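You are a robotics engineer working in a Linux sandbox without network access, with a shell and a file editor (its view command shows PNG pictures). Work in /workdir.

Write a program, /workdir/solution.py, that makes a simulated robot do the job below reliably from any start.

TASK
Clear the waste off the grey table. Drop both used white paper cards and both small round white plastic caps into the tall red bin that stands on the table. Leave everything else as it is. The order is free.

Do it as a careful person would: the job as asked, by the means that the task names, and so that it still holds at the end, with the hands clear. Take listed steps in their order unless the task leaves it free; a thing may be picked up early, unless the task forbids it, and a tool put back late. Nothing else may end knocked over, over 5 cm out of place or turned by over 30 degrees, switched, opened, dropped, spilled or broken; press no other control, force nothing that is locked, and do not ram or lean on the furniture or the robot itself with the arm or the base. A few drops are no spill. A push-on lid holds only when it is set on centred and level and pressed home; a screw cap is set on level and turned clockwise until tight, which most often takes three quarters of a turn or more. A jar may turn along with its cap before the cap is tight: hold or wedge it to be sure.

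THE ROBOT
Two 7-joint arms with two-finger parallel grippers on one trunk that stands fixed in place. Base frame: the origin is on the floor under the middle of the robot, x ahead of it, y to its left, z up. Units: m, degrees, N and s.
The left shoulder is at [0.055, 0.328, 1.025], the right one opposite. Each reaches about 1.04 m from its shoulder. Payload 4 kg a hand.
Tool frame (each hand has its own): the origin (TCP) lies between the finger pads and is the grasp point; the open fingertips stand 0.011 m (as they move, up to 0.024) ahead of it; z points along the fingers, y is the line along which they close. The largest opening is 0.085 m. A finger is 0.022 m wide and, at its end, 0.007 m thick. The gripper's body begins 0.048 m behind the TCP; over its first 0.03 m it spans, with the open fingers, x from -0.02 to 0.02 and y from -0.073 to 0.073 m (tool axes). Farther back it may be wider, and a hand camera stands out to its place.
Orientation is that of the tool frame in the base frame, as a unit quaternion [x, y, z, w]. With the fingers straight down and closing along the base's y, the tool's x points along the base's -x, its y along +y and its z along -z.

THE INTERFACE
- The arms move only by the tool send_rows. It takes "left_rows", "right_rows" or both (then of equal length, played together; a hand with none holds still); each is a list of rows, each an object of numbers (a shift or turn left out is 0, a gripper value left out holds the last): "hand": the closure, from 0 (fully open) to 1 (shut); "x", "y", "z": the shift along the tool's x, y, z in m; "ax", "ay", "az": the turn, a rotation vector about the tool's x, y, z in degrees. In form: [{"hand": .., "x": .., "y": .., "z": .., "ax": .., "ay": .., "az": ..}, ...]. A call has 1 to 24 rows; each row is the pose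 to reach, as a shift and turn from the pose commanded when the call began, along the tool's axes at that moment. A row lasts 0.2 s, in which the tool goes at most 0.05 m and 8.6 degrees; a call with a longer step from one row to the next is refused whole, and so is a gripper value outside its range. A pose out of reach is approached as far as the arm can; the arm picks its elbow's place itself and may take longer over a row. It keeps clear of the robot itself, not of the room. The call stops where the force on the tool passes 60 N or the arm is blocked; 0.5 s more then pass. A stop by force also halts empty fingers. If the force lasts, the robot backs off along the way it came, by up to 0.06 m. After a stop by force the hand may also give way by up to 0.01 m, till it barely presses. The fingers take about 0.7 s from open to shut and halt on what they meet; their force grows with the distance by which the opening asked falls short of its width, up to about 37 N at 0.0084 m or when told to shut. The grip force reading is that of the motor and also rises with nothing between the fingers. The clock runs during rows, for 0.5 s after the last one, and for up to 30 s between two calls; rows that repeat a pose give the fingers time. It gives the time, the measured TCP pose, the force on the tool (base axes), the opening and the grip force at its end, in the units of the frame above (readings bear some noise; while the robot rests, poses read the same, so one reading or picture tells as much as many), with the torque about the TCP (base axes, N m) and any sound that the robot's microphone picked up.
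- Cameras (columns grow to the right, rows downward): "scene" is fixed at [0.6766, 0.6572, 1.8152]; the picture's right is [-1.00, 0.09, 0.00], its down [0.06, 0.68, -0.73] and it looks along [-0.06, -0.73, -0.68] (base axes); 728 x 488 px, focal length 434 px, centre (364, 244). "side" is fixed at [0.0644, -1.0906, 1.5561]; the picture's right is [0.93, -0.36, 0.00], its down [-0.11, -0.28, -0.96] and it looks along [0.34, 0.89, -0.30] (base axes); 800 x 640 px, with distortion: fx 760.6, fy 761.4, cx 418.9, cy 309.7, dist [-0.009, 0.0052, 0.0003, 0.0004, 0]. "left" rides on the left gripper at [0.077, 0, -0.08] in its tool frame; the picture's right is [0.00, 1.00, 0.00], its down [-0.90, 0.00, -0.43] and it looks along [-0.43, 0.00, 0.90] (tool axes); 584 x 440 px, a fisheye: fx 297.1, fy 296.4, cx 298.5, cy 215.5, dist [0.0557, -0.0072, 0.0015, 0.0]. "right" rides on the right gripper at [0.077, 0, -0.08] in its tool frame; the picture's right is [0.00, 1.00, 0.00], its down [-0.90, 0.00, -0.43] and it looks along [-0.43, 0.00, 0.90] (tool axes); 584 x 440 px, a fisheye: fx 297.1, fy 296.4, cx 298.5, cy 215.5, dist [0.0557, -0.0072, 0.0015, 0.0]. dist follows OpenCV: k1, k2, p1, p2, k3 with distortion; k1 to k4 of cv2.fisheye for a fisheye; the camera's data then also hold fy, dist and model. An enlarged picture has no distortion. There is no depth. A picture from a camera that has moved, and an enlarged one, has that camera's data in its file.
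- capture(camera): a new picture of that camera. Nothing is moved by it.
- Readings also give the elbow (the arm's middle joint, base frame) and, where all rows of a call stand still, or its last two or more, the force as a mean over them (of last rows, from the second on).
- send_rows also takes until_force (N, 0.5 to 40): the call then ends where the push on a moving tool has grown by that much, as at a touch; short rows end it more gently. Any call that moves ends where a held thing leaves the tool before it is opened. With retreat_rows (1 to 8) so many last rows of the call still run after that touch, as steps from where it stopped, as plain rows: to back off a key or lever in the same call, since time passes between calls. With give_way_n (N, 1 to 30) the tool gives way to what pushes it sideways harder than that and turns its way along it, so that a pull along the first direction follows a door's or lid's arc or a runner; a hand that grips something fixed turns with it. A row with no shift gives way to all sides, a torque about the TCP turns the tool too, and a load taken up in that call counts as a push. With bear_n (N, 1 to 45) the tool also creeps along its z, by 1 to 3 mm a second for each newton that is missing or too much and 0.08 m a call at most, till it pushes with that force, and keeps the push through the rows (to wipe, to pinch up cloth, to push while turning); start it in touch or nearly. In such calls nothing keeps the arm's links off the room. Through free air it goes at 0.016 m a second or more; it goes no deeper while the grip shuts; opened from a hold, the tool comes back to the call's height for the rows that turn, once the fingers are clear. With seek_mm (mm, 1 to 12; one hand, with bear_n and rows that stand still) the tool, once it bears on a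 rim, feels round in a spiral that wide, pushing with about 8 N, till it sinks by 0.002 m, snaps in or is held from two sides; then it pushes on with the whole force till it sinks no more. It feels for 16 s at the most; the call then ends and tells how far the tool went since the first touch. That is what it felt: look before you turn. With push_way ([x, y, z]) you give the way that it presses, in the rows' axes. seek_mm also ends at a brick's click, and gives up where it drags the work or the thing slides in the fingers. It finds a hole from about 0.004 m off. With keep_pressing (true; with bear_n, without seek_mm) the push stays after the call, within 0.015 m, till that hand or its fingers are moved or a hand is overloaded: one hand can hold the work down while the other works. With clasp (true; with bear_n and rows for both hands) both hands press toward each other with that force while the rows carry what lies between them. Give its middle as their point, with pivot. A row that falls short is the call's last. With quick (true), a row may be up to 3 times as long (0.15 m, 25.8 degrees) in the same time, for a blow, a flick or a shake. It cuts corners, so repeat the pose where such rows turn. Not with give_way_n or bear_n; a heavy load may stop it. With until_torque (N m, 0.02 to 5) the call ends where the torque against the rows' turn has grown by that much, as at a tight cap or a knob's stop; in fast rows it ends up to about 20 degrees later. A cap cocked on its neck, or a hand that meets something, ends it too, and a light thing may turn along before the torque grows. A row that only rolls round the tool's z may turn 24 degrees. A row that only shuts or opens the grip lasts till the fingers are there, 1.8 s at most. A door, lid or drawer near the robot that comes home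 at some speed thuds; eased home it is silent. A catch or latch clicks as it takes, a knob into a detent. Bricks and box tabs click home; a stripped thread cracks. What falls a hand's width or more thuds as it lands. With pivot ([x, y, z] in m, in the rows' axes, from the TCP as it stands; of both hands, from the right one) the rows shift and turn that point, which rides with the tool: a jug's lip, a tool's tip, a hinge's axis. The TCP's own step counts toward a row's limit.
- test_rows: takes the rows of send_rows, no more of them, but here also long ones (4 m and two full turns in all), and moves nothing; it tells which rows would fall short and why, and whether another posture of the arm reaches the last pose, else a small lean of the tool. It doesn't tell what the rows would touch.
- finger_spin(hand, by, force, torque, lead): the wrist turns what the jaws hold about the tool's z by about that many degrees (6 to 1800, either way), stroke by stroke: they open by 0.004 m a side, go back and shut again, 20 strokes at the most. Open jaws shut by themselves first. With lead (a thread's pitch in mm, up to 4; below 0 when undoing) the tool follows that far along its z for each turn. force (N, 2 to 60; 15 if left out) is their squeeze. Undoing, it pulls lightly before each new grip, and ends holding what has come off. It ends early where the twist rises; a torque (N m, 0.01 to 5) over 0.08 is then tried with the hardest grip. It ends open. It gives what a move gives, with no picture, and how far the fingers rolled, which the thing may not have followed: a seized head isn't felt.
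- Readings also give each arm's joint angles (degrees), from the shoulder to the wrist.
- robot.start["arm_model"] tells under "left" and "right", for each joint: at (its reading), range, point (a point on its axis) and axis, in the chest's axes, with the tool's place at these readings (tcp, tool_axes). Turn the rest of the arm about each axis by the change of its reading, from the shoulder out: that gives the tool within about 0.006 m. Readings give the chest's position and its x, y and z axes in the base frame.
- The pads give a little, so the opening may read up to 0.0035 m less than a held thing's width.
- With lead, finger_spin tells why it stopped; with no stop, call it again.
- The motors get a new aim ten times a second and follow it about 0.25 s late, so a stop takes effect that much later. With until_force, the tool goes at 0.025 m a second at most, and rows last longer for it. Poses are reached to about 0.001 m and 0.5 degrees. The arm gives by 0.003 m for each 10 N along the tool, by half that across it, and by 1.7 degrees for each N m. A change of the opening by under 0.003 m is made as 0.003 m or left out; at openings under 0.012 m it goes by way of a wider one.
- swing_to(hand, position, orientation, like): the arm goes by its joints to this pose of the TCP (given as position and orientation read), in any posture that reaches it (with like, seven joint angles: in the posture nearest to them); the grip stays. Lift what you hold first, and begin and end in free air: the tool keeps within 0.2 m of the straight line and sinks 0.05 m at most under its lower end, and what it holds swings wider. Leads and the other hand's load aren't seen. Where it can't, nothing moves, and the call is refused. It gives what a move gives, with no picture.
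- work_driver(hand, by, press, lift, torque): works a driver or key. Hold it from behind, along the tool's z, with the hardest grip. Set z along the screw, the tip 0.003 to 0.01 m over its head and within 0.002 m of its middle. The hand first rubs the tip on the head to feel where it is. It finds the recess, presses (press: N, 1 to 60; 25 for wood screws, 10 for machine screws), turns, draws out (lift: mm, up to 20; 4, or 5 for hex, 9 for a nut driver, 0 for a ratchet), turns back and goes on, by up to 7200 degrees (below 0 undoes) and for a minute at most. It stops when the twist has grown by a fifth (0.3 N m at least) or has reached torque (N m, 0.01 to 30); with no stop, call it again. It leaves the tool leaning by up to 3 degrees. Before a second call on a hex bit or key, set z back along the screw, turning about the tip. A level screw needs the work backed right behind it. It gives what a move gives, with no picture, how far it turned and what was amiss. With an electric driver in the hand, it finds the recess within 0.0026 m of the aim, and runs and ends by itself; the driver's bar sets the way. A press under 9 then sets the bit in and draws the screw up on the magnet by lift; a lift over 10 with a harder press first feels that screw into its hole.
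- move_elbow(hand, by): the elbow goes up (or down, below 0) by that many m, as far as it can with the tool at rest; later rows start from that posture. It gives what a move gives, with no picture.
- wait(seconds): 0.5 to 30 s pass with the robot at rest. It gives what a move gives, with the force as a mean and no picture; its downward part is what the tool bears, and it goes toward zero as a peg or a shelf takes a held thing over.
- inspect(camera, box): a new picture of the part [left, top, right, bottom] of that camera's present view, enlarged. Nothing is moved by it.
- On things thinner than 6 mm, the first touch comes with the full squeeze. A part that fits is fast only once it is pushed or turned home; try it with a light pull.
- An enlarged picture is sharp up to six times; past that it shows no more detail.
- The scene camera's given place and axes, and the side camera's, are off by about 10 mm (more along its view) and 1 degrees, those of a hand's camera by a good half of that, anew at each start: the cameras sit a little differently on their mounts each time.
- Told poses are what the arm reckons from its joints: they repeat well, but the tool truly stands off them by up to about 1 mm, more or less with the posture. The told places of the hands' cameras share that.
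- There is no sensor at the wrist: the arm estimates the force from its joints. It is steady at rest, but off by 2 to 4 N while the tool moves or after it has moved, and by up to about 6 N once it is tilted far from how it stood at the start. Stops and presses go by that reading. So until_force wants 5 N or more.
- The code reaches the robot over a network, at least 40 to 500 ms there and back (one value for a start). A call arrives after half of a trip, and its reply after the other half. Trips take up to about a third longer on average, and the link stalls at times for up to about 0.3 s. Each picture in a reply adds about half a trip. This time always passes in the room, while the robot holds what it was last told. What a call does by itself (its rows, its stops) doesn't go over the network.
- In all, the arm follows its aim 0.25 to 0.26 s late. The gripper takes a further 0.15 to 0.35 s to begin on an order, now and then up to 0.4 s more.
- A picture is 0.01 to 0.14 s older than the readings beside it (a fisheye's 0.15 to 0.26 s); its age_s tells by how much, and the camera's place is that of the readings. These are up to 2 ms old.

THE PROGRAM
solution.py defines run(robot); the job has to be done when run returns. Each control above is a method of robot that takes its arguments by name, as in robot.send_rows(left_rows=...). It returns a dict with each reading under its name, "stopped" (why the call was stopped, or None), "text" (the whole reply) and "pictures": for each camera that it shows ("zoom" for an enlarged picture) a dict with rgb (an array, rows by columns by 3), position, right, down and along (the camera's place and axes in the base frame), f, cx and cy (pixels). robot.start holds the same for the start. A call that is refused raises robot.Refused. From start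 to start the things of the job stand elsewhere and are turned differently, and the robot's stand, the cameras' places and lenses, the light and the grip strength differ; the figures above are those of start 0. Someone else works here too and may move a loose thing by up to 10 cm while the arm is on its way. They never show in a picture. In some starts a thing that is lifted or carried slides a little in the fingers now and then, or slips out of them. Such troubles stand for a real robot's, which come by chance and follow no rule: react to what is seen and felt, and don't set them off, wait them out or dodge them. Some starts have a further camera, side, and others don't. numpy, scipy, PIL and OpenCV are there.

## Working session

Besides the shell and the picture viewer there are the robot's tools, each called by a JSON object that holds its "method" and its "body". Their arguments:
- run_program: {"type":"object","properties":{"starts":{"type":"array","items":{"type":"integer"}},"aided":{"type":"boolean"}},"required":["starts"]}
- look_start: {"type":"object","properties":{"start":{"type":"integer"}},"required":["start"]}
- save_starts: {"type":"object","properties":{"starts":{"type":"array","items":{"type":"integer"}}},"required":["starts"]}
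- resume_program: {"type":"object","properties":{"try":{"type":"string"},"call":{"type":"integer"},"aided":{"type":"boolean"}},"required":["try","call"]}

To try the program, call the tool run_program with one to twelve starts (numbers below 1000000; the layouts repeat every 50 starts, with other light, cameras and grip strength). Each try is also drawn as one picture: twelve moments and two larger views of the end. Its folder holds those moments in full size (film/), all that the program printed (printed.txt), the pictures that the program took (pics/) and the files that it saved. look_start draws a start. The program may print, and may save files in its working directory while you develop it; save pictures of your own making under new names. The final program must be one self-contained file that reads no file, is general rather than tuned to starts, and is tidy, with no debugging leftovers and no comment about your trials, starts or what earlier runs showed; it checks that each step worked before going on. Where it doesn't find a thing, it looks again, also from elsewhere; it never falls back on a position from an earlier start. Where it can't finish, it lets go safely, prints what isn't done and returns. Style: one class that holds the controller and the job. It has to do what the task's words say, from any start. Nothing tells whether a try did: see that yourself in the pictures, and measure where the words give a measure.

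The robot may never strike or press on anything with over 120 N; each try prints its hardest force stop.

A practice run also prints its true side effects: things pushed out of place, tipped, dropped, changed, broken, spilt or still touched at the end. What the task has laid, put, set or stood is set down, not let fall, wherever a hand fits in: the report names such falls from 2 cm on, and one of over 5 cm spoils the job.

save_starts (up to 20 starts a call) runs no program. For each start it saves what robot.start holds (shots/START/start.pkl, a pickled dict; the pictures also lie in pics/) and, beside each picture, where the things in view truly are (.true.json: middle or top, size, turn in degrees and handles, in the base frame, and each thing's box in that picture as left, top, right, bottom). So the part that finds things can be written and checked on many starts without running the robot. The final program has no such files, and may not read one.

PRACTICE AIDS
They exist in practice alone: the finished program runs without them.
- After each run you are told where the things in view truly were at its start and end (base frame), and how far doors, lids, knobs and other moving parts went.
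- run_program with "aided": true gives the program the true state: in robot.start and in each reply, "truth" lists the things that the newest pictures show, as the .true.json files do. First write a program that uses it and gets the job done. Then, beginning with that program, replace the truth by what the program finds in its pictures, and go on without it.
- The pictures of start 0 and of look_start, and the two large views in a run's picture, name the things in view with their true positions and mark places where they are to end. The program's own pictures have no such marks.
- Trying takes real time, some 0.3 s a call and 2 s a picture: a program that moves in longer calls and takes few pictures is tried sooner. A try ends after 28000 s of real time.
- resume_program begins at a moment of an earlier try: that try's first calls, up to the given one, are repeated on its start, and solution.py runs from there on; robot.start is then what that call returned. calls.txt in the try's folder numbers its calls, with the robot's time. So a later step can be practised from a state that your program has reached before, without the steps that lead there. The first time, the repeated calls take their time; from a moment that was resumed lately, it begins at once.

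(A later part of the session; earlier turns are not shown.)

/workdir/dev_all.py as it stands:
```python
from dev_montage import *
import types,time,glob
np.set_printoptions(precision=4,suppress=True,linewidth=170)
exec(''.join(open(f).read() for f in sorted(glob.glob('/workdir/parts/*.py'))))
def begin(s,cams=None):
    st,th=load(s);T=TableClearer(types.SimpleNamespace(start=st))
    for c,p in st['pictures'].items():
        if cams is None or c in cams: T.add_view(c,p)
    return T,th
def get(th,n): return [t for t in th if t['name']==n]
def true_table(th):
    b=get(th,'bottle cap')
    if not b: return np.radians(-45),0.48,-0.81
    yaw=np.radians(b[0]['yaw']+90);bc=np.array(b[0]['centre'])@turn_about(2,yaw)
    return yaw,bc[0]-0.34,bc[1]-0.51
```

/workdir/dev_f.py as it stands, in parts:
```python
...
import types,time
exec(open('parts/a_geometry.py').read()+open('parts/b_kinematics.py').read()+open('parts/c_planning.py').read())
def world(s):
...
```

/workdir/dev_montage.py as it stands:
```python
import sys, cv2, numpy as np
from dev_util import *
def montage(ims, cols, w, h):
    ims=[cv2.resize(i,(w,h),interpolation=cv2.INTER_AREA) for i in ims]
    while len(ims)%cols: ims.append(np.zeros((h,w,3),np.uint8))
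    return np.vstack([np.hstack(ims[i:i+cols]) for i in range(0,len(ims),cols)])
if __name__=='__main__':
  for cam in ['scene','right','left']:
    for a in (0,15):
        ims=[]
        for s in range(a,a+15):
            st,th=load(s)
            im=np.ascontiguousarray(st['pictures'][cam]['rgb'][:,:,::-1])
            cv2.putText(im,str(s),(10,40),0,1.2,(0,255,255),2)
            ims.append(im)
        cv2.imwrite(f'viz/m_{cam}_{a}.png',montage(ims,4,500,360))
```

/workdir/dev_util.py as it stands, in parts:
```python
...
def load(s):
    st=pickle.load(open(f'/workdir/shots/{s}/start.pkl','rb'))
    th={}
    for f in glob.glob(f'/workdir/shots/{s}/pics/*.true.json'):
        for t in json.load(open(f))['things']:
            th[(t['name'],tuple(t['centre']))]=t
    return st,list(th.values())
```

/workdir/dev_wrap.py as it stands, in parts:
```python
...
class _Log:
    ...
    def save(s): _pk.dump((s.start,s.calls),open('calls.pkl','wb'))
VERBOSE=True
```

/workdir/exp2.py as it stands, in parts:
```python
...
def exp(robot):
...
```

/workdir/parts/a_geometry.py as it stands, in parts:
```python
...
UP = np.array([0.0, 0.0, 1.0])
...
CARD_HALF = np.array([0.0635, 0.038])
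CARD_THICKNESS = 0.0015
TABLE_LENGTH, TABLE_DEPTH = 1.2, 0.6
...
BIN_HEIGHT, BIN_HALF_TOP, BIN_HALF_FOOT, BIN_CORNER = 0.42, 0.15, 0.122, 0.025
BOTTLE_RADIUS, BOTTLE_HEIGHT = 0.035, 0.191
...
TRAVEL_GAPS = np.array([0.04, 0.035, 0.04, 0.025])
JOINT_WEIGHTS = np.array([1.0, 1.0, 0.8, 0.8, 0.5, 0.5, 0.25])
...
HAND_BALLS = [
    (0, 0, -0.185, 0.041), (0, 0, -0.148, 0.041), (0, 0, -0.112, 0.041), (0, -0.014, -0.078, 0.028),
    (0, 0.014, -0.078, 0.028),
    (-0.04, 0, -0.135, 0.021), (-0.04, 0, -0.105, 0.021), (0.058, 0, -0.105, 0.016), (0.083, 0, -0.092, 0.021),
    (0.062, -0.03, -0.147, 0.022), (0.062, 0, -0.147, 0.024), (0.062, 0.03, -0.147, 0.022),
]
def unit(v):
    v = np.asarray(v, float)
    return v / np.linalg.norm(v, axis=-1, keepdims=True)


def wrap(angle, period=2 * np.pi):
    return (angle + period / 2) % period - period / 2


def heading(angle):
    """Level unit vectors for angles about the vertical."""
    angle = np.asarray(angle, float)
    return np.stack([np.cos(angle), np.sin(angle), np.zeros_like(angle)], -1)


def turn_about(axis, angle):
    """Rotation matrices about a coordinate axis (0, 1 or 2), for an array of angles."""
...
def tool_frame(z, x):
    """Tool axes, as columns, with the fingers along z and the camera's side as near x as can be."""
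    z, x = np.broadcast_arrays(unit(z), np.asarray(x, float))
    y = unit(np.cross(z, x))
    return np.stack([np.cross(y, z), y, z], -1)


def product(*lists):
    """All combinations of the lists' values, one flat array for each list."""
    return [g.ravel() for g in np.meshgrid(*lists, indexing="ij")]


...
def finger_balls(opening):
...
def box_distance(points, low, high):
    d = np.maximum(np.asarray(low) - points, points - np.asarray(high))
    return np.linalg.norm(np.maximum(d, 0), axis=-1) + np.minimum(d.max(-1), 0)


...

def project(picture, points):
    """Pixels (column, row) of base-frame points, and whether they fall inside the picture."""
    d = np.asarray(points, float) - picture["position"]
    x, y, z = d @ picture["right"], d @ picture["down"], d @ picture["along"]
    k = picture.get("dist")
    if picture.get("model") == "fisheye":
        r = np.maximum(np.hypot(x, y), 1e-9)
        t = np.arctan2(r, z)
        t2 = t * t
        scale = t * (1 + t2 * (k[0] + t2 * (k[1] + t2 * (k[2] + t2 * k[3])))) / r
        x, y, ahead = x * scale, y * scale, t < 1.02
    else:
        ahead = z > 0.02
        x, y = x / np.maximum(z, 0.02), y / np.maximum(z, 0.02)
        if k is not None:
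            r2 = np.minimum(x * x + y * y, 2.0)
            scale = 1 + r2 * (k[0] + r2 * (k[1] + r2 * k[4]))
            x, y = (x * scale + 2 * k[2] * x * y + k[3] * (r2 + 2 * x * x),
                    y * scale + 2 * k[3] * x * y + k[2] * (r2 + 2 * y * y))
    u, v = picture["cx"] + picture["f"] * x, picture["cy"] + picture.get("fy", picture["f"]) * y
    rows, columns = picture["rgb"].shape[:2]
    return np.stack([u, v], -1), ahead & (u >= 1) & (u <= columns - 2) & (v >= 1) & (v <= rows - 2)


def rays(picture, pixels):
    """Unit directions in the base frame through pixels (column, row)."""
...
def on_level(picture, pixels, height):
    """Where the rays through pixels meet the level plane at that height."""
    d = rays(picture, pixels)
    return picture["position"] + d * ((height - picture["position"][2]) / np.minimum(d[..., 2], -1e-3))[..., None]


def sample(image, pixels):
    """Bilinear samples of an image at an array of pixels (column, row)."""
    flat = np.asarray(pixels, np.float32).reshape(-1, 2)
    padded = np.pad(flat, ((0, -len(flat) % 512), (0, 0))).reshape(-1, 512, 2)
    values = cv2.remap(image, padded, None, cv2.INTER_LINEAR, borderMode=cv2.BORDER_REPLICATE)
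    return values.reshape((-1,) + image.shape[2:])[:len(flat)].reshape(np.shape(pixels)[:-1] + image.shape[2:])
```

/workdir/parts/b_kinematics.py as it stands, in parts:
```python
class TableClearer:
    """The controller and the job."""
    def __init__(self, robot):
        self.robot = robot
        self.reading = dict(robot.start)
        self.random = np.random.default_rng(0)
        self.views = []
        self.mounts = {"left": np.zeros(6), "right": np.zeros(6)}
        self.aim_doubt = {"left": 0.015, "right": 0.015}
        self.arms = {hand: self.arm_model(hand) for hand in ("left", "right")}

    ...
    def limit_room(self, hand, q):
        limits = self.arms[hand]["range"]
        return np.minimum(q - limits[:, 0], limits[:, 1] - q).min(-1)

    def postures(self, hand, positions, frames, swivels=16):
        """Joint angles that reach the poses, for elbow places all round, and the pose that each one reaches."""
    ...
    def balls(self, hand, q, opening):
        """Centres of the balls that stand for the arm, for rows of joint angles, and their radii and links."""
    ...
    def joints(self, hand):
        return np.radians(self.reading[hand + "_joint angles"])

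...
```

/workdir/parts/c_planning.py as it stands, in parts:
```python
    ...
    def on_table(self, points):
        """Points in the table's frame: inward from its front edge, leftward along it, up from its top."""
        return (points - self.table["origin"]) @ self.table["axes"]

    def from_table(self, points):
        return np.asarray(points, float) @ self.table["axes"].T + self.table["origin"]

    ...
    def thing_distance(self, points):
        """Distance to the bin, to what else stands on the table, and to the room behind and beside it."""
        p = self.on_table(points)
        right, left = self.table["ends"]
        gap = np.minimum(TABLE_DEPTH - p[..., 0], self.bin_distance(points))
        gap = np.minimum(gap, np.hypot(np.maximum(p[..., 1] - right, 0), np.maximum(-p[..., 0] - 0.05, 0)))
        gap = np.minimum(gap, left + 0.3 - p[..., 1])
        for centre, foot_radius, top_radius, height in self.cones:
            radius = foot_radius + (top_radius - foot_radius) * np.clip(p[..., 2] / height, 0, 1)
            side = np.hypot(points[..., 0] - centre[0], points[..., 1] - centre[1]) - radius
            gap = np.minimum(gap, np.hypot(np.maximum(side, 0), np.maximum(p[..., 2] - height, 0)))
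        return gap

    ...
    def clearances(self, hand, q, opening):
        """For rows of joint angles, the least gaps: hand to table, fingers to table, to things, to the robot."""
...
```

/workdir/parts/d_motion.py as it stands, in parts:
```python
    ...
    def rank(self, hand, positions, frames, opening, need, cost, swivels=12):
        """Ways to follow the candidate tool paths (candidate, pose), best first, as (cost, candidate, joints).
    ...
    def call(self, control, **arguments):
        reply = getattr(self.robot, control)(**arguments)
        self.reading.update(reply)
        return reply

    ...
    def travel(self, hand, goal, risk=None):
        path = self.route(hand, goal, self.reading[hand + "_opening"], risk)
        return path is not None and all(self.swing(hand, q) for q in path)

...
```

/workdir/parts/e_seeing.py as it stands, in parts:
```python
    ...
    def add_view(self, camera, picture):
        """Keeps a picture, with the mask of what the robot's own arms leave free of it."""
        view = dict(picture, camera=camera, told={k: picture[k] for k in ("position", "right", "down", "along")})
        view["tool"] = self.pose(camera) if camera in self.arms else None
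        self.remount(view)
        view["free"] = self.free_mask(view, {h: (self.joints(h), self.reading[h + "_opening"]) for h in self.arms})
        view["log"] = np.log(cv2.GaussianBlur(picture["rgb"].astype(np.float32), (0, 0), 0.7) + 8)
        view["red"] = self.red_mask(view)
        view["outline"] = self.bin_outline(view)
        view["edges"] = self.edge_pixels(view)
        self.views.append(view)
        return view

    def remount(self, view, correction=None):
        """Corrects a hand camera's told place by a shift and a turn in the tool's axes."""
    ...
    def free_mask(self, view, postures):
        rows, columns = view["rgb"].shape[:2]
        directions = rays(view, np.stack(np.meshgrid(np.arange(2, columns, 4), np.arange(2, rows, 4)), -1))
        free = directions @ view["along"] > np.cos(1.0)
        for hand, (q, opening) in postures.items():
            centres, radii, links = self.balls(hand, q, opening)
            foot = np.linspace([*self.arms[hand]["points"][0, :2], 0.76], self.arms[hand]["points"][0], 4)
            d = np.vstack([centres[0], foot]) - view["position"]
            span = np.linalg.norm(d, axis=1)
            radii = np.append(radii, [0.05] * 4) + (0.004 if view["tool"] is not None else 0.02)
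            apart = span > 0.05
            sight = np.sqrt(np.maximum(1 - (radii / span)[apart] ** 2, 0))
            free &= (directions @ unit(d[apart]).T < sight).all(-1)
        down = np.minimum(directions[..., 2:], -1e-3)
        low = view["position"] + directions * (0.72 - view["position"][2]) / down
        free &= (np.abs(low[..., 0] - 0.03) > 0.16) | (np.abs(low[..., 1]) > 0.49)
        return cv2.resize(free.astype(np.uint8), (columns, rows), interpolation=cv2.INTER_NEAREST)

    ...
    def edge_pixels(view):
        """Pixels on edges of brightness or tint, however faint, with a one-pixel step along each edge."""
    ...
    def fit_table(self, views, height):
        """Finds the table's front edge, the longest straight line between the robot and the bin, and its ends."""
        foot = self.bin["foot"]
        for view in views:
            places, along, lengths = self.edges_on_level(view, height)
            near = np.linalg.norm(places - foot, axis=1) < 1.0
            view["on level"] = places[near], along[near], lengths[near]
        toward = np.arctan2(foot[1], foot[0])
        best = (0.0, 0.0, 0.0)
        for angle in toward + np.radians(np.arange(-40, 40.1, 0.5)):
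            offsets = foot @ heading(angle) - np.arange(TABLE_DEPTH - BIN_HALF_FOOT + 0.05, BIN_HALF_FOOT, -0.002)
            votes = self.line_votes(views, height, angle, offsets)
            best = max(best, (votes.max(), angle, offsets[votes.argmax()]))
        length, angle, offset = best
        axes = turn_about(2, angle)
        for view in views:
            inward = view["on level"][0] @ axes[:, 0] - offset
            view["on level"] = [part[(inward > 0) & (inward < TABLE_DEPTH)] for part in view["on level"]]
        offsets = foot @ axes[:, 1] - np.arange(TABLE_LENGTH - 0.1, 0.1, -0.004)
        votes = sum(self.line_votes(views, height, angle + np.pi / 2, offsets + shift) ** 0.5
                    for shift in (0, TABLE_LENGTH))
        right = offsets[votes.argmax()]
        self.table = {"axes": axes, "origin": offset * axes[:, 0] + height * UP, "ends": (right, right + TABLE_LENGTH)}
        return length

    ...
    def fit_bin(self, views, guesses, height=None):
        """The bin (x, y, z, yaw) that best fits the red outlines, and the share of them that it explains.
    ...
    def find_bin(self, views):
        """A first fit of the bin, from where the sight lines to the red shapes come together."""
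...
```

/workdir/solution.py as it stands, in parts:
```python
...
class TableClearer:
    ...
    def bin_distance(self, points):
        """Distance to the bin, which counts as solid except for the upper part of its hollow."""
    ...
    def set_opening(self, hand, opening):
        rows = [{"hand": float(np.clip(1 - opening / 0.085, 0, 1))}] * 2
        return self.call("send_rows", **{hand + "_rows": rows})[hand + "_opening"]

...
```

```bash
cd /workdir; python3 - <<'E'
s=open('parts/e_seeing.py').read()
old=s[s.index("            d = np.vstack([centres[0], foot])"):s.index("        down = np.minimum(directions")]
s=s.replace(old,'''            radii = np.append(radii, [0.05] * 4) + (0.004 if view["tool"] is not None else 0.02)
            free &= unblocked(directions, np.vstack([centres[0], foot]) - view["position"], radii)
''').replace("centres, radii, links = self.balls(hand, q, opening)\n            foot","centres, radii, _ = self.balls(hand, q, opening)\n            foot")
s=s.replace('''        view["edges"] = self.edge_pixels(view)
''','''        view["edges"] = self.edge_pixels(view)
        view["white"] = view["log"].min(-1)
''')
s=s.replace('''        right = offsets[votes.argmax()]
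        self.table = {"axes": axes, "origin": offset * axes[:, 0] + height * UP, "ends": (right, right + TABLE_LENGTH)}
''','''        ends = offsets[votes.argmax()] + np.array([0, TABLE_LENGTH])
        if votes.max() < 1.0:
            ends = foot @ axes[:, 1] + np.array([-0.52, 0.52]) * TABLE_LENGTH
        self.table = {"axes": axes, "origin": offset * axes[:, 0] + height * UP, "ends": ends}
        self.dbg = votes.max()
''')
open('parts/e_seeing.py','w').write(s)
s=open('parts/a_geometry.py').read()
s=s.replace('''def project(''','''def unblocked(directions, centres, radii):
    """Which sight lines from the origin miss all the balls, other than those right at the origin."""
    span = np.linalg.norm(centres, axis=1)
    apart = span > 0.05
    return (directions @ unit(centres[apart]).T < np.sqrt(np.maximum(1 - (radii / span)[apart] ** 2, 0))).all(-1)


def card_border(long_count, short_count):
    """Points along a card's four sides, in its own frame, and the sides' outward directions."""
    points, normals = [], []
    for axis, count in ((1, long_count), (0, short_count)):
        for sign in (1, -1):
            normal = sign * np.eye(3)[axis]
            for share in (np.arange(count) + 0.5) / count * 1.8 - 0.9:
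                points.append(normal * CARD_HALF[axis] + np.eye(3)[1 - axis] * share * CARD_HALF[1 - axis])
                normals.append(normal)
    return np.array(points), np.array(normals)


def project(''')
open('parts/a_geometry.py','w').write(s)
s=open('parts/c_planning.py').read()
s=s.replace('''        for centre, foot_radius''','''        if not self.surveyed:
            gap = np.minimum(gap, box_distance(p, (0.03, right, 0), (TABLE_DEPTH, left, BOTTLE_HEIGHT)))
        for centre, foot_radius''')
open('parts/c_planning.py','w').write(s)
s=open('parts/b_kinematics.py').read()
s=s.replace("        self.arms = {","        self.surveyed = False\n        self.cones = []\n        self.arms = {")
open('parts/b_kinematics.py','w').write(s)
E
cat > parts/f_cards.py <<'E'

    # ------------------------------------------------------------------ finding the cards

    def past_bin(self, eyes, points):
        """Which sight lines from the eyes to the points pass the bin by."""
        turn = turn_about(2, self.bin["yaw"])
        a, b = (eyes - self.bin["foot"]) @ turn, (points - self.bin["foot"]) @ turn
        slope = (BIN_HALF_TOP - BIN_HALF_FOOT) / BIN_HEIGHT
        faces = np.array([(1, 0, -slope), (-1, 0, -slope), (0, 1, -slope), (0, -1, -slope), (0, 0, 1)]).T
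        limits = [BIN_HALF_FOOT + 0.003] * 4 + [BIN_HEIGHT + 0.003]
        a, b = a @ faces - limits, b @ faces - limits
        crossing = a / np.where(np.abs(a - b) < 1e-9, 1e-9, a - b)
        enter, leave = np.where(a > 0, crossing, 0).max(-1), np.where(b > 0, crossing, 1).min(-1)
        return ((a > 0) & (b > 0)).any(-1) | (enter > leave)

    def look_at(self, view, layer, points):
        """A layer of the view at base-frame points, and whether the robot and the bin leave them in sight."""
        pixels, inside = project(view, points)
        clear = inside & (sample(view["free"], pixels) > 0) & self.past_bin(view["position"], points)
        return sample(view[layer], pixels), clear

    def table_grid(self, step, height=0.0, rim=0.0):
        right, left = self.table["ends"]
        u, v = np.arange(-rim, TABLE_DEPTH + rim, step), np.arange(right - rim, left + rim, step)
        return self.from_table(np.stack(np.broadcast_arrays(u[:, None], v, height), -1))

    def find_cards(self, view):
        """The cards in a view: bright rectangles of a card's size on the table's level."""
        step, pad = 0.003, 28
        grid = self.table_grid(step, CARD_THICKNESS, 0.1)
        white, clear = self.look_at(view, "white", grid)
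        sight = grid - view["position"]
        clear &= sight[..., 2] < -0.25 * np.linalg.norm(sight, axis=-1)
        white = cv2.blur(cv2.morphologyEx(white, cv2.MORPH_CLOSE, np.ones((4, 4), np.uint8)), (2, 2))
        white = np.pad(np.where(clear, white, np.nan), pad, constant_values=np.nan)
        rows, columns = clear.shape
        border, normals = card_border(4, 2)
        yaws = np.radians(np.arange(0, 180, 6))
        scores = np.zeros((len(yaws), rows, columns), np.float32)
        for score, yaw in zip(scores, yaws):
            inner, outer = (np.round((border + s * normals) @ turn_about(2, yaw).T / step).astype(int) + pad
                            for s in (-0.008, 0.008))
            for (i, j, _), (k, m, _) in zip(inner, outer):
                contrast = white[i:i + rows, j:j + columns] - white[k:k + rows, m:m + columns]
                score += np.nan_to_num(np.clip(contrast / 0.12 - 1, -1, 1), copy=False)
        best, cards = cv2.blur(scores.max(0), (3, 3)), []
        for _ in range(5):
            i, j = np.unravel_index(best.argmax(), best.shape)
            if best[i, j] < 4:
                break
            cv2.circle(best, (int(j), int(i)), 10, 0, -1)
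            around = scores[:, max(i - 1, 0):i + 2, max(j - 1, 0):j + 2].mean((1, 2))
            yaw = yaws[ndimage.uniform_filter1d(around, 3, mode="wrap").argmax()] + self.table_yaw()
            card = self.fit_card(view, grid[i, j], yaw)
            if card and all(np.linalg.norm(card["at"] - other["at"]) > 0.015 for other in cards):
                cards.append(card)
        return cards

    def fit_card(self, view, centre, yaw):
        """Fits a card's outline to the edges near a guess; None unless they bear it out."""
        border, normals = card_border(14, 8)
        half = (border * normals).sum(1)
        scale, height = 1.0, centre[2]
        for reach in (0.012, 0.007, 0.005):
            turn = turn_about(2, yaw)
            places, outward = centre + scale * border @ turn.T, normals @ turn.T
            pixel = np.linalg.norm(on_level(view, project(view, places)[0] + 0.5, height) - places, axis=1).mean() * 1.4
            steps = np.linspace(1, -1, 49) * max(reach, 3.5 * pixel)
            white, clear = self.look_at(view, "white", places[:, None] + steps[:, None] * outward[:, None])
            rising = np.maximum.accumulate(np.exp(white), axis=1)
            ground, paper = rising[:, 4], rising[:, -1]
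            good = clear.all(1) & (paper > 1.12 * ground)
            if good.sum() < 16:
                return None
            level = np.clip((rising - ground[:, None]) / np.maximum(paper - ground, 1)[:, None], 0, 1)
            offset = steps[-1] + np.clip((level - 0.5) * 4 + 0.5, 0, 1)[:, 1:].sum(1) * (steps[0] - steps[1])
            edge = places + offset[:, None] * outward
            system = np.column_stack([outward[:, :2], np.cross(places - centre, outward)[:, 2], half])
            prior = np.diag([0.01, 0.01, 0.002, 0.02 if self.height_doubt > 0.004 else 0.2])
            weight = good.astype(float)
            for _ in range(5):
                change = np.linalg.lstsq(np.vstack([system * weight[:, None], prior]),
                                         np.append(offset * weight, [0, 0, 0, (1 - scale) * prior[3, 3]]), rcond=None)[0]
                miss = offset - system @ change
                weight = good / np.sqrt(1 + (miss / (0.0005 + 0.4 * pixel)) ** 2)
            centre, yaw, scale = centre + [*change[:2], 0], yaw + change[2], scale + change[3]
        fits = good & (np.abs(miss) < 0.0008 + 0.6 * pixel)
        x, y = product(np.linspace(-0.85, 0.85, 12) * CARD_HALF[0], np.linspace(-0.85, 0.85, 8) * CARD_HALF[1])
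        face, seen = self.look_at(view, "white", centre + np.column_stack([x, y, 0 * x]) @ turn_about(2, yaw).T)
        blank = face[seen] > np.log(np.median(paper[good] + ground[good]) / 2)
        sides = [fits[normals @ n > 0.5].sum() for n in ((1, 0, 0), (-1, 0, 0), (0, 1, 0), (0, -1, 0))]
        if (fits.sum() < max(18, 0.62 * clear.all(1).sum()) or abs(scale - 1) > 0.03 + 4 * self.height_doubt
                or max(sides[:2]) < 4 or max(sides[2:]) < 5 or seen.sum() < 20 or blank.mean() < 0.7):
            return None
        return {"at": centre, "yaw": yaw, "view": view, "pixels": project(view, edge[fits])[0],
                "normals": normals[fits], "pixel": pixel, "share": fits.mean(), "dbg": (scale, blank.mean(), fits.sum() / clear.all(1).sum(), np.median(paper[good] / ground[good]))}

    def calibrate(self, sightings):
        """Fits the hand cameras' mounts and the table's height to the card edges seen from several places."""
        for tolerance in (0.03, 0.004):
            cards, owner = [], []
            for seen in sightings:
                same = [i for i, c in enumerate(cards) if np.linalg.norm(c[:2] - seen["at"][:2]) < tolerance
                        and abs(wrap(c[2] - seen["yaw"], np.pi)) < 0.02 + 4 * tolerance]
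                if not same:
                    cards.append(np.array([*seen["at"][:2], seen["yaw"]]))
                owner.append(same[0] if same else len(cards) - 1)
            index = np.concatenate([np.full(len(s["pixels"]), i) for i, s in enumerate(sightings)])
            told = [dict(s["view"], **s["view"]["told"]) for s in sightings]
            directions = np.vstack([rays(view, s["pixels"]) for view, s in zip(told, sightings)])
            normals = np.vstack([s["normals"] * np.sign(np.cos(s["yaw"] - cards[i][2])) for s, i in zip(sightings, owner)])
            eyes, tools, left, pixel, owner = (np.array(values)[index] for values in (
                [v["position"] for v in told], [v["tool"][1] for v in told], [v["camera"] == "left" for v in told],
                [s["pixel"] for s in sightings], owner))
            spread = np.array(2 * (3 * [0.005] + 3 * [0.009]) + [0.05, 0.5])
            anchor = np.append(np.zeros(12), [self.table["origin"][2], 0])

            def misfit(x):
                mount = np.einsum("nij,nkj->nki", tools, np.where(left[:, None], x[:6], x[6:12]).reshape(-1, 2, 3))
                eye, d = eyes + mount[:, 0], directions + np.cross(mount[:, 1], directions)
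                card = x[14:].reshape(-1, 3)[owner]
                offset = (eye + d * ((x[12] + CARD_THICKNESS - eye[:, 2]) / d[:, 2])[:, None])[:, :2] - card[:, :2]
                outward = np.einsum("nij,nj->ni", turn_about(2, card[:, 2]), normals)[:, :2]
                miss = (offset * outward).sum(1) - np.abs(normals[:, :2]) @ CARD_HALF - x[13] * pixel
                miss /= 0.0006 + 0.3 * pixel
                return np.append(0.35 * np.sign(miss) * np.sqrt(np.log1p(miss ** 2 / 4) * 4), (x[:14] - anchor) / spread)

            start = np.concatenate([self.mounts["left"], self.mounts["right"], anchor[12:], np.ravel(cards)])
            fit = optimize.least_squares(misfit, start, x_scale="jac", max_nfev=40)
            doubt = np.sqrt(np.diag(np.linalg.inv(fit.jac.T @ fit.jac + np.eye(len(start)))))
            self.mounts = {"left": fit.x[:6], "right": fit.x[6:12]}
            self.aim_doubt = {hand: 0.003 + 2 * doubt[i:i + 2].max() for hand, i in (("left", 0), ("right", 6))}
            self.table["origin"][2] = self.bin["foot"][2] = fit.x[12]
            self.height_doubt = doubt[12]
            self.dbg2 = (len(cards), fit.x[13], np.sqrt(np.mean(fit.fun[:-14] ** 2)) / 0.35)
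            for view in self.views:
                self.remount(view)
            for seen in sightings:
                self.place_card(seen)

    def place_card(self, seen):
        """Works a sighting's place out anew from its edge pixels."""
        edge = on_level(seen["view"], seen["pixels"], self.table["origin"][2] + CARD_THICKNESS)
        seen["at"] = np.array([*seen["at"][:2], edge[0, 2]])
        for _ in range(2):
            outward = seen["normals"] @ turn_about(2, seen["yaw"]).T
            offset = ((edge - seen["at"]) * outward).sum(1) - np.abs(seen["normals"][:, :2]) @ CARD_HALF
            system = np.column_stack([outward[:, :2], np.cross(edge - seen["at"], outward)[:, 2]])
            change = np.linalg.lstsq(system, offset, rcond=None)[0]
            seen["at"], seen["yaw"] = seen["at"] + [*change[:2], 0], seen["yaw"] + change[2]

    def table_yaw(self):
        return np.arctan2(self.table["axes"][1, 0], self.table["axes"][0, 0])
E
cat > parts/h_survey.py <<'E'

    # ------------------------------------------------------------------ surveying

    def look(self, hand):
        self.call("wait", seconds=0.5)
        return self.add_view(hand, self.call("capture", camera=hand)["pictures"][hand])

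    def camera_on_tool(self, hand):
        """A hand's camera as a picture's data in the tool's frame."""
        view = next(v for v in self.views if v["camera"] == hand)
        position, axes = view["tool"]
        return dict(view, position=(view["position"] - position) @ axes,
                    **{k: view[k] @ axes for k in ("right", "down", "along")})

    def sight(self, hand, positions, frames, points):
        """How well a hand's camera, with the fingers shut, sees the points from each tool pose: 0 to 1."""
        camera, fingers = self.camera_on_tool(hand), np.array(HAND_BALLS + finger_balls(0.0))
        local = (points - positions[:, None]) @ frames
        eyes = (positions + frames @ camera["position"])[:, None]
        directions = unit(local - camera["position"])
        seen = project(camera, local)[1] & (directions @ camera["along"] > np.cos(0.9)) & self.past_bin(eyes, points)
        seen &= unblocked(directions, fingers[:, :3] - camera["position"], fingers[:, 3] + 0.006)
        line = eyes - points
        for centre, radius, _, height in self.cones:
            if height > 0.1:
                for share in (0.2, 0.5, 0.8):
                    passing = points + line * (share * height / line[..., 2:])
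                    seen &= np.linalg.norm(passing[..., :2] - centre[:2], axis=-1) > radius + 0.005
        span = np.linalg.norm(line, axis=-1)
        return seen * np.clip((0.85 - span ** 2 / line[..., 2]) / 0.35, 0, 1)

    def viewpoints(self, hand, count=2500):
        """Postures from which the hand's camera looks down on the table, with their tool poses."""
        right, left = self.table["ends"]
        draw = self.random.uniform
        eyes = self.from_table(draw((-0.12, right + 0.1, 0.3), (0.45, left - 0.05, 0.5), (count, 3)))
        lean, way = draw(0, 0.75, (count, 1)), heading(draw(-np.pi, np.pi, count))
        frames = tool_frame(way * np.sin(lean) - UP * np.cos(lean), heading(draw(-np.pi, np.pi, count)))
        positions = eyes - frames @ self.camera_on_tool(hand)["position"]
        q, index = self.postures(hand, positions, frames, 8)
        order = np.argsort(np.linalg.norm((q - self.joints(hand)) * JOINT_WEIGHTS, axis=1))
        order = order[self.limit_room(hand, q[order]) > 0.15]
        order = order[np.unique(index[order], return_index=True)[1]]
        order = order[(self.clearances(hand, q[order], 0.0) > TRAVEL_GAPS + [0, 0, 0.02, 0.02]).all(1)][:500]
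        return q[order], positions[index[order]], frames[index[order]]

    def next_view(self, hand, points, weights, earlier):
        """Goes where the camera adds most to the earlier views of the points, and looks; None if nowhere does."""
        q, positions, frames = self.viewpoints(hand)
        if not len(q):
            return None
        gain = self.sight(hand, positions, frames, points) * weights
        for view in earlier:
            had = self.sight(view["camera"], view["tool"][0][None], view["tool"][1][None], points)
            had *= self.look_at(view, "white", points)[1]
            alike = 0.5 + 0.5 * frames[:, :, 0] @ view["tool"][1][:, 0]
            gain *= 1 - had * (0.45 + 0.35 * alike[:, None])
        gain = gain.sum(1) / weights.sum()
        worth = gain / (1 + 0.2 * np.linalg.norm((q - self.joints(hand)) * JOINT_WEIGHTS, axis=1))
        for i in np.argsort(-worth)[:6]:
            if gain[i] > 0.03 and self.travel(hand, q[i]):
                print("   view gain", gain[i].round(3), self.on_table(positions[i]).round(2))
                return self.look(hand)
        return None

    def update_room(self):
        """Refits the cameras' mounts, the table and the bin to all the views so far."""
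        close = [v for v in self.views if v["tool"] is not None]
        for view in close:
            if "cards" not in view:
                view["cards"] = self.find_cards(view)
        sightings = [card for view in close for card in view["cards"]]
        if sightings:
            self.calibrate(sightings)
        height = self.table["origin"][2]
        fit, _ = self.fit_bin(self.views, [[*self.bin["foot"], self.bin["yaw"]]], height if sightings else None)
        self.bin = {"foot": fit[:3], "yaw": fit[3]}
        self.fit_table(self.views, fit[2])

    def first_look(self):
        for camera, picture in self.robot.start["pictures"].items():
            self.add_view(camera, picture)
        fit, share = self.find_bin(self.views)
        self.bin = {"foot": fit[:3], "yaw": fit[3]}
        self.fit_table(self.views, fit[2])
        self.update_room()

    def rest(self, hand):
        """Draws an arm back beside the robot, out of the other one's way."""
        side = np.sign(self.arms[hand]["points"][0, 1])
        x, y, z, turn = product((0.05, 0.15), (0.55, 0.65), (1.15, 1.25), np.radians([0, 90, 180, 270]))
        positions, frames = np.column_stack([x, side * y, z]), tool_frame(-UP, heading(turn))
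        ways = self.rank(hand, positions[:, None], frames[:, None], self.reading[hand + "_opening"],
                         TRAVEL_GAPS, np.zeros(len(x)))
        return any(self.travel(hand, q) for _, _, q in ways[:4])
E
sed -i 's/        self.surveyed = False/        self.height_doubt = 0.03\n        self.surveyed = False/' parts/b_kinematics.py
cat > dev_b.py <<'E'
from dev_all import *
for s in range(30):
    st,th=load(s)
    if s%2: st['pictures'].pop('side')
    T=TableClearer(types.SimpleNamespace(start=st));t=time.time();T.first_look();b=get(th,'scrap bin')[0]
    a,o,r=true_table(th);A=T.table['axes']
    cs=[]
    for v in T.views:
        for c in v.get('cards',[]):
            e=min((c['at']-t_['centre'] for t_ in get(th,'route card')),key=np.linalg.norm);cs.append('%s%.0f/%.2f'%(v['camera'][0],1000*np.linalg.norm(e[:2]),c['share']))
    print('%2d %-14s %5.1f edge %.1f %3d end %4d (%.1f) %.1fs'%(s,((T.bin['foot']-[*b['centre'][:2],0.84])*1000).round().astype(int),wrap(np.degrees(T.bin['yaw'])-b['yaw'],90),np.degrees(T.table_yaw()-a),1000*(T.table['origin']@A[:,0]-o-0.01),1000*(T.table['ends'][0]-r),T.dbg,time.time()-t),cs)
E
python3 dev_b.py
```

```text
 0 [-5  6  1]       1.1 edge -0.1   0 end    3 (1.1) 2.4s ['r8/1.00', 'l7/1.00', 'l8/0.91', 'l313/0.50', 'l328/0.50']
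 1 [-3 -1  8]      -0.4 edge -0.5   7 end  149 (0.8) 1.6s ['r5/1.00', 'r511/0.48', 'r6/0.75', 'r392/0.64', 'l7/1.00', 'l7/0.82']
 2 [-64 -13  54]    9.3 edge 0.1  -7 end  119 (0.6) 2.5s []
 3 [ 19 -23   2]    2.1 edge 0.3   9 end  114 (0.8) 1.3s ['r10/1.00', 'r9/0.84', 'l6/1.00', 'l6/0.82']
 4 [-10   5   6]   -1.1 edge 0.3   0 end   78 (0.5) 2.3s ['r13/0.82', 'r305/0.41']
 5 [-1 -3 -9]       0.1 edge -0.0  18 end  170 (0.7) 1.3s ['r10/1.00', 'r9/1.00']
 6 [-1  9  3]       1.1 edge 0.2   3 end  158 (0.8) 2.6s ['r2/1.00', 'r3/0.82', 'l2/1.00', 'l4/0.86']
 7 [-6  1  1]       1.4 edge 0.1   4 end  265 (0.6) 1.2s ['r4/1.00', 'r4/0.80', 'l4/0.75', 'l4/0.73']
 8 [-4 -6  0]      -0.9 edge 0.1   7 end  154 (0.7) 2.6s ['r3/1.00', 'r3/1.00', 'l3/0.70', 'l297/0.45', 'l39/0.41']
 9 [-37 -18  36]   -3.9 edge -0.5  16 end  106 (0.4) 1.1s []
10 [ -3 -24  -1]   -1.7 edge -0.2   1 end   11 (1.1) 1.8s ['r3/1.00', 'l2/1.00', 'l3/1.00', 'l257/0.41']
11 [5 6 6]          1.8 edge -0.1  16 end  133 (0.4) 1.2s ['r3/1.00', 'r8/0.91', 'r473/0.57', 'l418/0.41']
12 [-18   1   3]    0.7 edge -0.7  12 end  122 (0.4) 2.4s ['r4/1.00', 'r6/0.50']
13 [-4 -4 -3]      -0.1 edge 0.5  10 end  201 (0.3) 1.2s ['r6/0.59', 'r8/0.50']
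14 [-5 -3 -2]       1.6 edge 0.3   5 end  155 (0.9) 2.3s ['r5/1.00', 'r6/1.00', 'l5/1.00', 'l6/1.00']
15 [ -9 -19   3]    3.3 edge -0.0   3 end  132 (0.7) 1.5s ['r11/1.00', 'r8/0.98', 'r334/0.64', 'l6/1.00', 'l7/0.84']
16 [-7  2 -1]      -0.6 edge 0.2   3 end    1 (1.0) 2.4s ['r8/0.75', 'l7/1.00', 'l8/1.00', 'l257/0.50', 'l271/0.50']
17 [ -5 -28   1]   -1.1 edge 0.2   6 end   -2 (1.0) 1.3s ['r9/1.00', 'r488/0.57', 'r387/0.64', 'r10/0.73', 'r523/0.43', 'l4/0.80', 'l4/0.68']
18 [ -9 -18   6]    1.2 edge 0.1   6 end  163 (0.8) 2.1s ['r8/1.00', 'r332/0.64', 'r6/0.57', 'l7/1.00', 'l8/0.59']
19 [-10  -1  11]   -0.3 edge -0.0   1 end  185 (0.7) 1.4s ['r7/1.00', 'r7/0.57', 'l7/1.00', 'l7/1.00', 'l362/0.50', 'l376/0.50']
20 [-25  -6  44]   -1.0 edge 0.2  14 end  201 (0.6) 2.4s ['r40/0.48']
21 [-59  -6  66]   -0.3 edge -0.2  20 end  154 (0.5) 1.1s []
22 [-2 -4 -3]       0.6 edge 0.4   3 end  158 (0.4) 2.1s ['r7/1.00', 'r10/0.48']
23 [11 -4  2]       0.0 edge 0.3   5 end  246 (0.7) 1.2s ['r4/1.00', 'r7/0.57', 'l11/1.00', 'l12/0.77', 'l223/0.73']
24 [ -3 -11   0]   -0.3 edge 0.2   7 end  242 (0.8) 2.7s ['r12/1.00', 'r18/0.68', 'l2/1.00', 'l1/1.00']
25 [-11  -7   9]    0.2 edge 0.7   1 end  225 (0.6) 1.3s ['r14/0.84', 'r19/0.91', 'l13/1.00', 'l11/0.84']
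26 [-7  2  5]       1.6 edge 0.6   5 end  236 (1.0) 2.8s ['r2/1.00', 'r3/0.89', 'r379/0.66', 'l3/1.00', 'l2/1.00', 'l404/0.50', 'l420/0.50']
27 [ -4 -11   0]    0.3 edge -0.3   3 end  178 (0.7) 1.2s ['r11/1.00', 'r365/0.66', 'r9/0.75', 'l7/1.00', 'l5/0.52']
28 [-17   4  -5]    0.4 edge 0.5   2 end  126 (0.9) 1.9s ['r7/1.00', 'r9/1.00', 'l8/1.00']
29 [-5  0  3]      -3.4 edge 0.1   3 end  220 (0.8) 1.3s ['r5/1.00', 'r462/0.64', 'r6/0.75', 'l6/1.00', 'l6/0.82']
```

```bash
cd /workdir
sed -i 's/sightings = \[card for view in close for card in view\["cards"\]\]/sightings = [card for view in close for card in view["cards"] if card["share"] > 0.7]/' parts/h_survey.py
cat > exp3.py <<'E'
def run(robot):
    robot=_Log(robot)
    global VERBOSE; VERBOSE=False
    try: exp(robot)
    finally: robot.save()
def exp(robot):
    T=TableClearer(robot); T.first_look(); h='right'
    T.set_opening(h,0); print('rest',T.rest('left'))
    for k in range(8):
        pts=T.table_grid(0.03).reshape(-1,3); pts=pts[T.bin_distance(pts+0.01*UP)>0.01]
        d=np.linalg.norm((pts-T.bin['foot'])[:,:2],axis=1); w=np.clip((0.75-d)/0.3,0.1,1)
        if T.next_view(h,pts,w,[v for v in T.views if v['tool'] is not None]) is None: break
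        T.update_room()
    print('z',T.table['origin'][2].round(4),T.height_doubt.round(4),T.mounts['right'].round(4),T.aim_doubt['right'].round(4),T.bin['foot'].round(3),np.round(T.table['ends'],3),T.dbg2)
E
cat > build.sh <<'E'
#!/bin/bash
# build.sh [exp file]: development build
cd /workdir; cat parts/*.py dev_wrap.py ${1:-dev_run.py} > solution.py; python3 -c "import ast;ast.parse(open('/workdir/solution.py').read())"
E
chmod +x build.sh; ./build.sh exp3.py
```

```text
(no output)
```

{"method": "run_program", "body": {"starts": [1,12,19,21], "aided": true}}

```text
start 1: the program ran to its end; ended at 85 s after 36 calls; force stops 0; side effects: none; picture: runs/006_start1/film.png
truly, at the start (base frame, m): blanking cap middle [0.545, -0.151, 0.85], turned 119.0 degrees; scrap bin middle [0.761, 0.007, 1.05], turned -92.0 degrees; blanking cap middle [0.854, -0.23, 0.85], turned -24.0 degrees; route card middle [0.496, 0.156, 0.841], turned 2.0 degrees; route card middle [0.531, -0.01, 0.841], turned -86.0 degrees; measuring jug middle [0.6, -0.38, 0.912], turned 20.0 degrees; rubber stamp middle [0.561, 0.32, 0.879], turned -90.0 degrees; bottle cap middle [0.77, -0.25, 1.023], turned -90.0 degrees; ink pad middle [0.711, 0.3, 0.848], turned -180.0 degrees
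truly, at the end (base frame, m): blanking cap middle [0.545, -0.151, 0.85], turned 119.0 degrees; scrap bin middle [0.761, 0.007, 1.05], turned -92.0 degrees; blanking cap middle [0.854, -0.23, 0.85], turned -24.0 degrees; route card middle [0.496, 0.156, 0.841], turned 2.0 degrees; route card middle [0.531, -0.01, 0.841], turned -86.0 degrees; rubber stamp middle [0.561, 0.32, 0.879], turned -90.0 degrees; ink pad middle [0.711, 0.3, 0.848], turned -180.0 degrees
rest True
   view gain 0.254 [ 0.25 -0.33  0.34]
   view gain 0.176 [-0.03  0.23  0.34]
   view gain 0.171 [ 0.28 -0.33  0.28]
   view gain 0.093 [0.01 0.23 0.38]
   view gain 0.092 [ 0.12 -0.47  0.34]
   view gain 0.058 [ 0.32 -0.44  0.29]
   view gain 0.051 [ 0.06 -0.28  0.28]
   view gain 0.051 [0.08 0.24 0.28]
z 0.843 0.0028 [-0.0069  0.0012  0.0062 -0.0035  0.0024 -0.0054] 0.006 [ 0.763 -0.008  0.843] [-0.751  0.449] (2, np.float64(0.13487321964123616), np.float64(0.264501053029432))

start 12: the program ran to its end; ended at 109 s after 39 calls; force stops 0; side effects: none; picture: runs/006_start12/film.png
truly, at the start (base frame, m): blanking cap middle [0.269, -0.768, 0.85], turned -66.0 degrees; scrap bin middle [0.501, -0.658, 1.05], turned 135.0 degrees; blanking cap middle [0.25, -0.891, 0.85], turned 126.0 degrees; route card middle [0.378, -0.451, 0.841], turned -44.0 degrees; route card middle [0.271, -0.54, 0.841], turned 120.0 degrees; bottle cap middle [0.332, -0.827, 1.023], turned -135.0 degrees; measuring jug middle [0.12, -0.799, 0.912], turned -25.0 degrees; gear oil bottle middle [0.332, -0.827, 0.934], turned -135.0 degrees
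truly, at the end (base frame, m): blanking cap middle [0.269, -0.768, 0.85], turned -66.0 degrees; scrap bin middle [0.501, -0.658, 1.05], turned 135.0 degrees; blanking cap middle [0.25, -0.891, 0.85], turned 126.0 degrees; route card middle [0.378, -0.451, 0.841], turned -44.0 degrees; route card middle [0.271, -0.54, 0.841], turned 120.0 degrees; measuring jug middle [0.12, -0.799, 0.912], turned -25.0 degrees; bottle cap middle [0.332, -0.827, 1.023], turned -135.0 degrees; gear oil bottle middle [0.332, -0.827, 0.934], turned -135.0 degrees
rest True
   view gain 0.302 [0.19 0.21 0.31]
   view gain 0.251 [ 0.32 -0.48  0.33]
   view gain 0.186 [0.28 0.18 0.29]
   view gain 0.12 [ 0.22 -0.45  0.33]
   view gain 0.081 [ 0.27 -0.59  0.37]
   view gain 0.081 [0.13 0.18 0.29]
   view gain 0.049 [0.27 0.17 0.33]
   view gain 0.051 [ 0.02 -0.32  0.29]
z 0.8408 0.0036 [-0.0044 -0.0028  0.0006 -0.0062 -0.001  -0.012 ] 0.0055 [ 0.497 -0.66   0.841] [-0.851  0.349] (2, np.float64(0.15880419571568602), np.float64(0.3687517606954152))

start 19: the program ran to its end; ended at 99 s after 38 calls; force stops 0; side effects: none; picture: runs/006_start19/film.png
truly, at the start (base frame, m): blanking cap middle [0.566, -0.144, 0.85], turned 2.0 degrees; scrap bin middle [0.636, 0.05, 1.05], turned -180.0 degrees; blanking cap middle [0.422, -0.159, 0.85], turned 132.0 degrees; route card middle [0.436, 0.15, 0.841], turned -90.0 degrees; route card middle [0.436, -0.01, 0.841], turned -86.0 degrees; rubber stamp middle [0.466, 0.32, 0.879], turned -90.0 degrees; measuring jug middle [0.55, -0.38, 0.912], turned 20.0 degrees; bottle cap middle [0.72, -0.25, 1.023], turned -90.0 degrees; ink pad middle [0.616, 0.3, 0.848], turned -180.0 degrees; gear oil bottle middle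 [0.72, -0.25, 0.934], turned -90.0 degrees; scrap tin middle [0.55, -0.62, 0.865], turned 180.0 degrees; rusty washer middle [0.56, -0.603, 0.845], turned 180.0 degrees
truly, at the end (base frame, m): blanking cap middle [0.566, -0.144, 0.85], turned 2.0 degrees; scrap bin middle [0.636, 0.05, 1.05], turned -180.0 degrees; blanking cap middle [0.422, -0.159, 0.85], turned 132.0 degrees; route card middle [0.436, 0.15, 0.841], turned -90.0 degrees; route card middle [0.436, -0.01, 0.841], turned -86.0 degrees; bottle cap middle [0.72, -0.25, 1.023], turned -90.0 degrees; gear oil bottle middle [0.72, -0.25, 0.934], turned -90.0 degrees; measuring jug middle [0.55, -0.38, 0.912], turned 20.0 degrees
rest True
   view gain 0.248 [ 0.2  -0.32  0.32]
   view gain 0.194 [ 0.3  -0.37  0.31]
   view gain 0.082 [ 0.23 -0.28  0.33]
   view gain 0.066 [ 0.39 -0.27  0.29]
   view gain 0.119 [-0.06  0.18  0.34]
   view gain 0.038 [ 0.13 -0.26  0.28]
   view gain 0.038 [-0.03  0.31  0.27]
   view gain 0.056 [ 0.35 -0.19  0.3 ]
z 0.8471 0.0045 [-0.0028 -0.0023 -0.0019  0.001  -0.0054  0.0028] 0.0089 [0.636 0.049 0.847] [-0.75  0.45] (2, np.float64(0.2025348544105398), np.float64(0.20734209981868973))

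start 21: the program ran to its end; ended at 92 s after 38 calls; force stops 0; side effects: none; picture: runs/006_start21/film.png
truly, at the start (base frame, m): blanking cap middle [0.276, -0.883, 0.85], turned -57.0 degrees; scrap bin middle [0.6, -0.655, 1.05], turned -136.0 degrees; blanking cap middle [0.236, -0.716, 0.85], turned 28.0 degrees; route card middle [0.494, -0.326, 0.841], turned 104.0 degrees; route card middle [0.27, -0.574, 0.841], turned 9.0 degrees; bottle cap middle [0.332, -0.827, 1.023], turned -135.0 degrees; measuring jug middle [0.12, -0.799, 0.912], turned -25.0 degrees; gear oil bottle middle [0.332, -0.827, 0.934], turned -135.0 degrees
truly, at the end (base frame, m): blanking cap middle [0.276, -0.883, 0.85], turned -57.0 degrees; scrap bin middle [0.6, -0.655, 1.05], turned -136.0 degrees; blanking cap middle [0.236, -0.716, 0.85], turned 28.0 degrees; route card middle [0.494, -0.326, 0.841], turned 104.0 degrees; route card middle [0.27, -0.574, 0.841], turned 9.0 degrees; bottle cap middle [0.332, -0.827, 1.023], turned -135.0 degrees; gear oil bottle middle [0.332, -0.827, 0.934], turned -135.0 degrees; measuring jug middle [0.12, -0.799, 0.912], turned -25.0 degrees
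rest True
   view gain 0.319 [0.15 0.18 0.33]
   view gain 0.236 [ 0.24 -0.38  0.39]
   view gain 0.162 [0.12 0.17 0.34]
   view gain 0.132 [ 0.29 -0.39  0.32]
   view gain 0.089 [ 0.28 -0.4   0.38]
   view gain 0.077 [0.05 0.01 0.28]
   view gain 0.047 [0.19 0.21 0.28]
   view gain 0.044 [ 0.42 -0.37  0.35]
z 0.8403 0.0022 [ 0.0018 -0.002  -0.0029 -0.0044 -0.0009 -0.0027] 0.006 [ 0.594 -0.659  0.84 ] [-0.85  0.35] (2, np.float64(0.13235860803298635), np.float64(0.2322418785027099))
```

```bash
cd /workdir; cat >> dev_all.py <<'E'
def replay(folder,upto=None):
    """controller with all views of a recorded run"""
    st,calls=pickle.load(open(folder+'/calls.pkl','rb'))
    T=TableClearer(types.SimpleNamespace(start=st))
    th={}
    for t in st.get('truth',[]): th[(t['name'],tuple(t['centre']))]=t
    T.first_look()
    for n,kw,r in calls[:upto]:
        if isinstance(r,str): continue
        T.reading.update(r)
        if n=='capture':
            T.add_view(kw['camera'],r['pictures'][kw['camera']])
            for t in r.get('truth',[]): th[(t['name'],tuple(t['centre']))]=t
    return T,list(th.values())
def shot(v,gain=True):
    im=v['rgb'][:,:,::-1].astype(float)
    if gain: im=im*min(2.0,120/np.median(im))
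    return np.ascontiguousarray(np.clip(im,0,255).astype(np.uint8))
E
python3 -c "
from dev_all import *
ims=[]
for s in (1,12):
    T,th=replay('runs/006_start%d'%s)
    ims+=[shot(v) for v in T.views[4:10]]
cv2.imwrite('viz/a.png',montage(ims,4,500,376))
"
```

```text
(no output)
```

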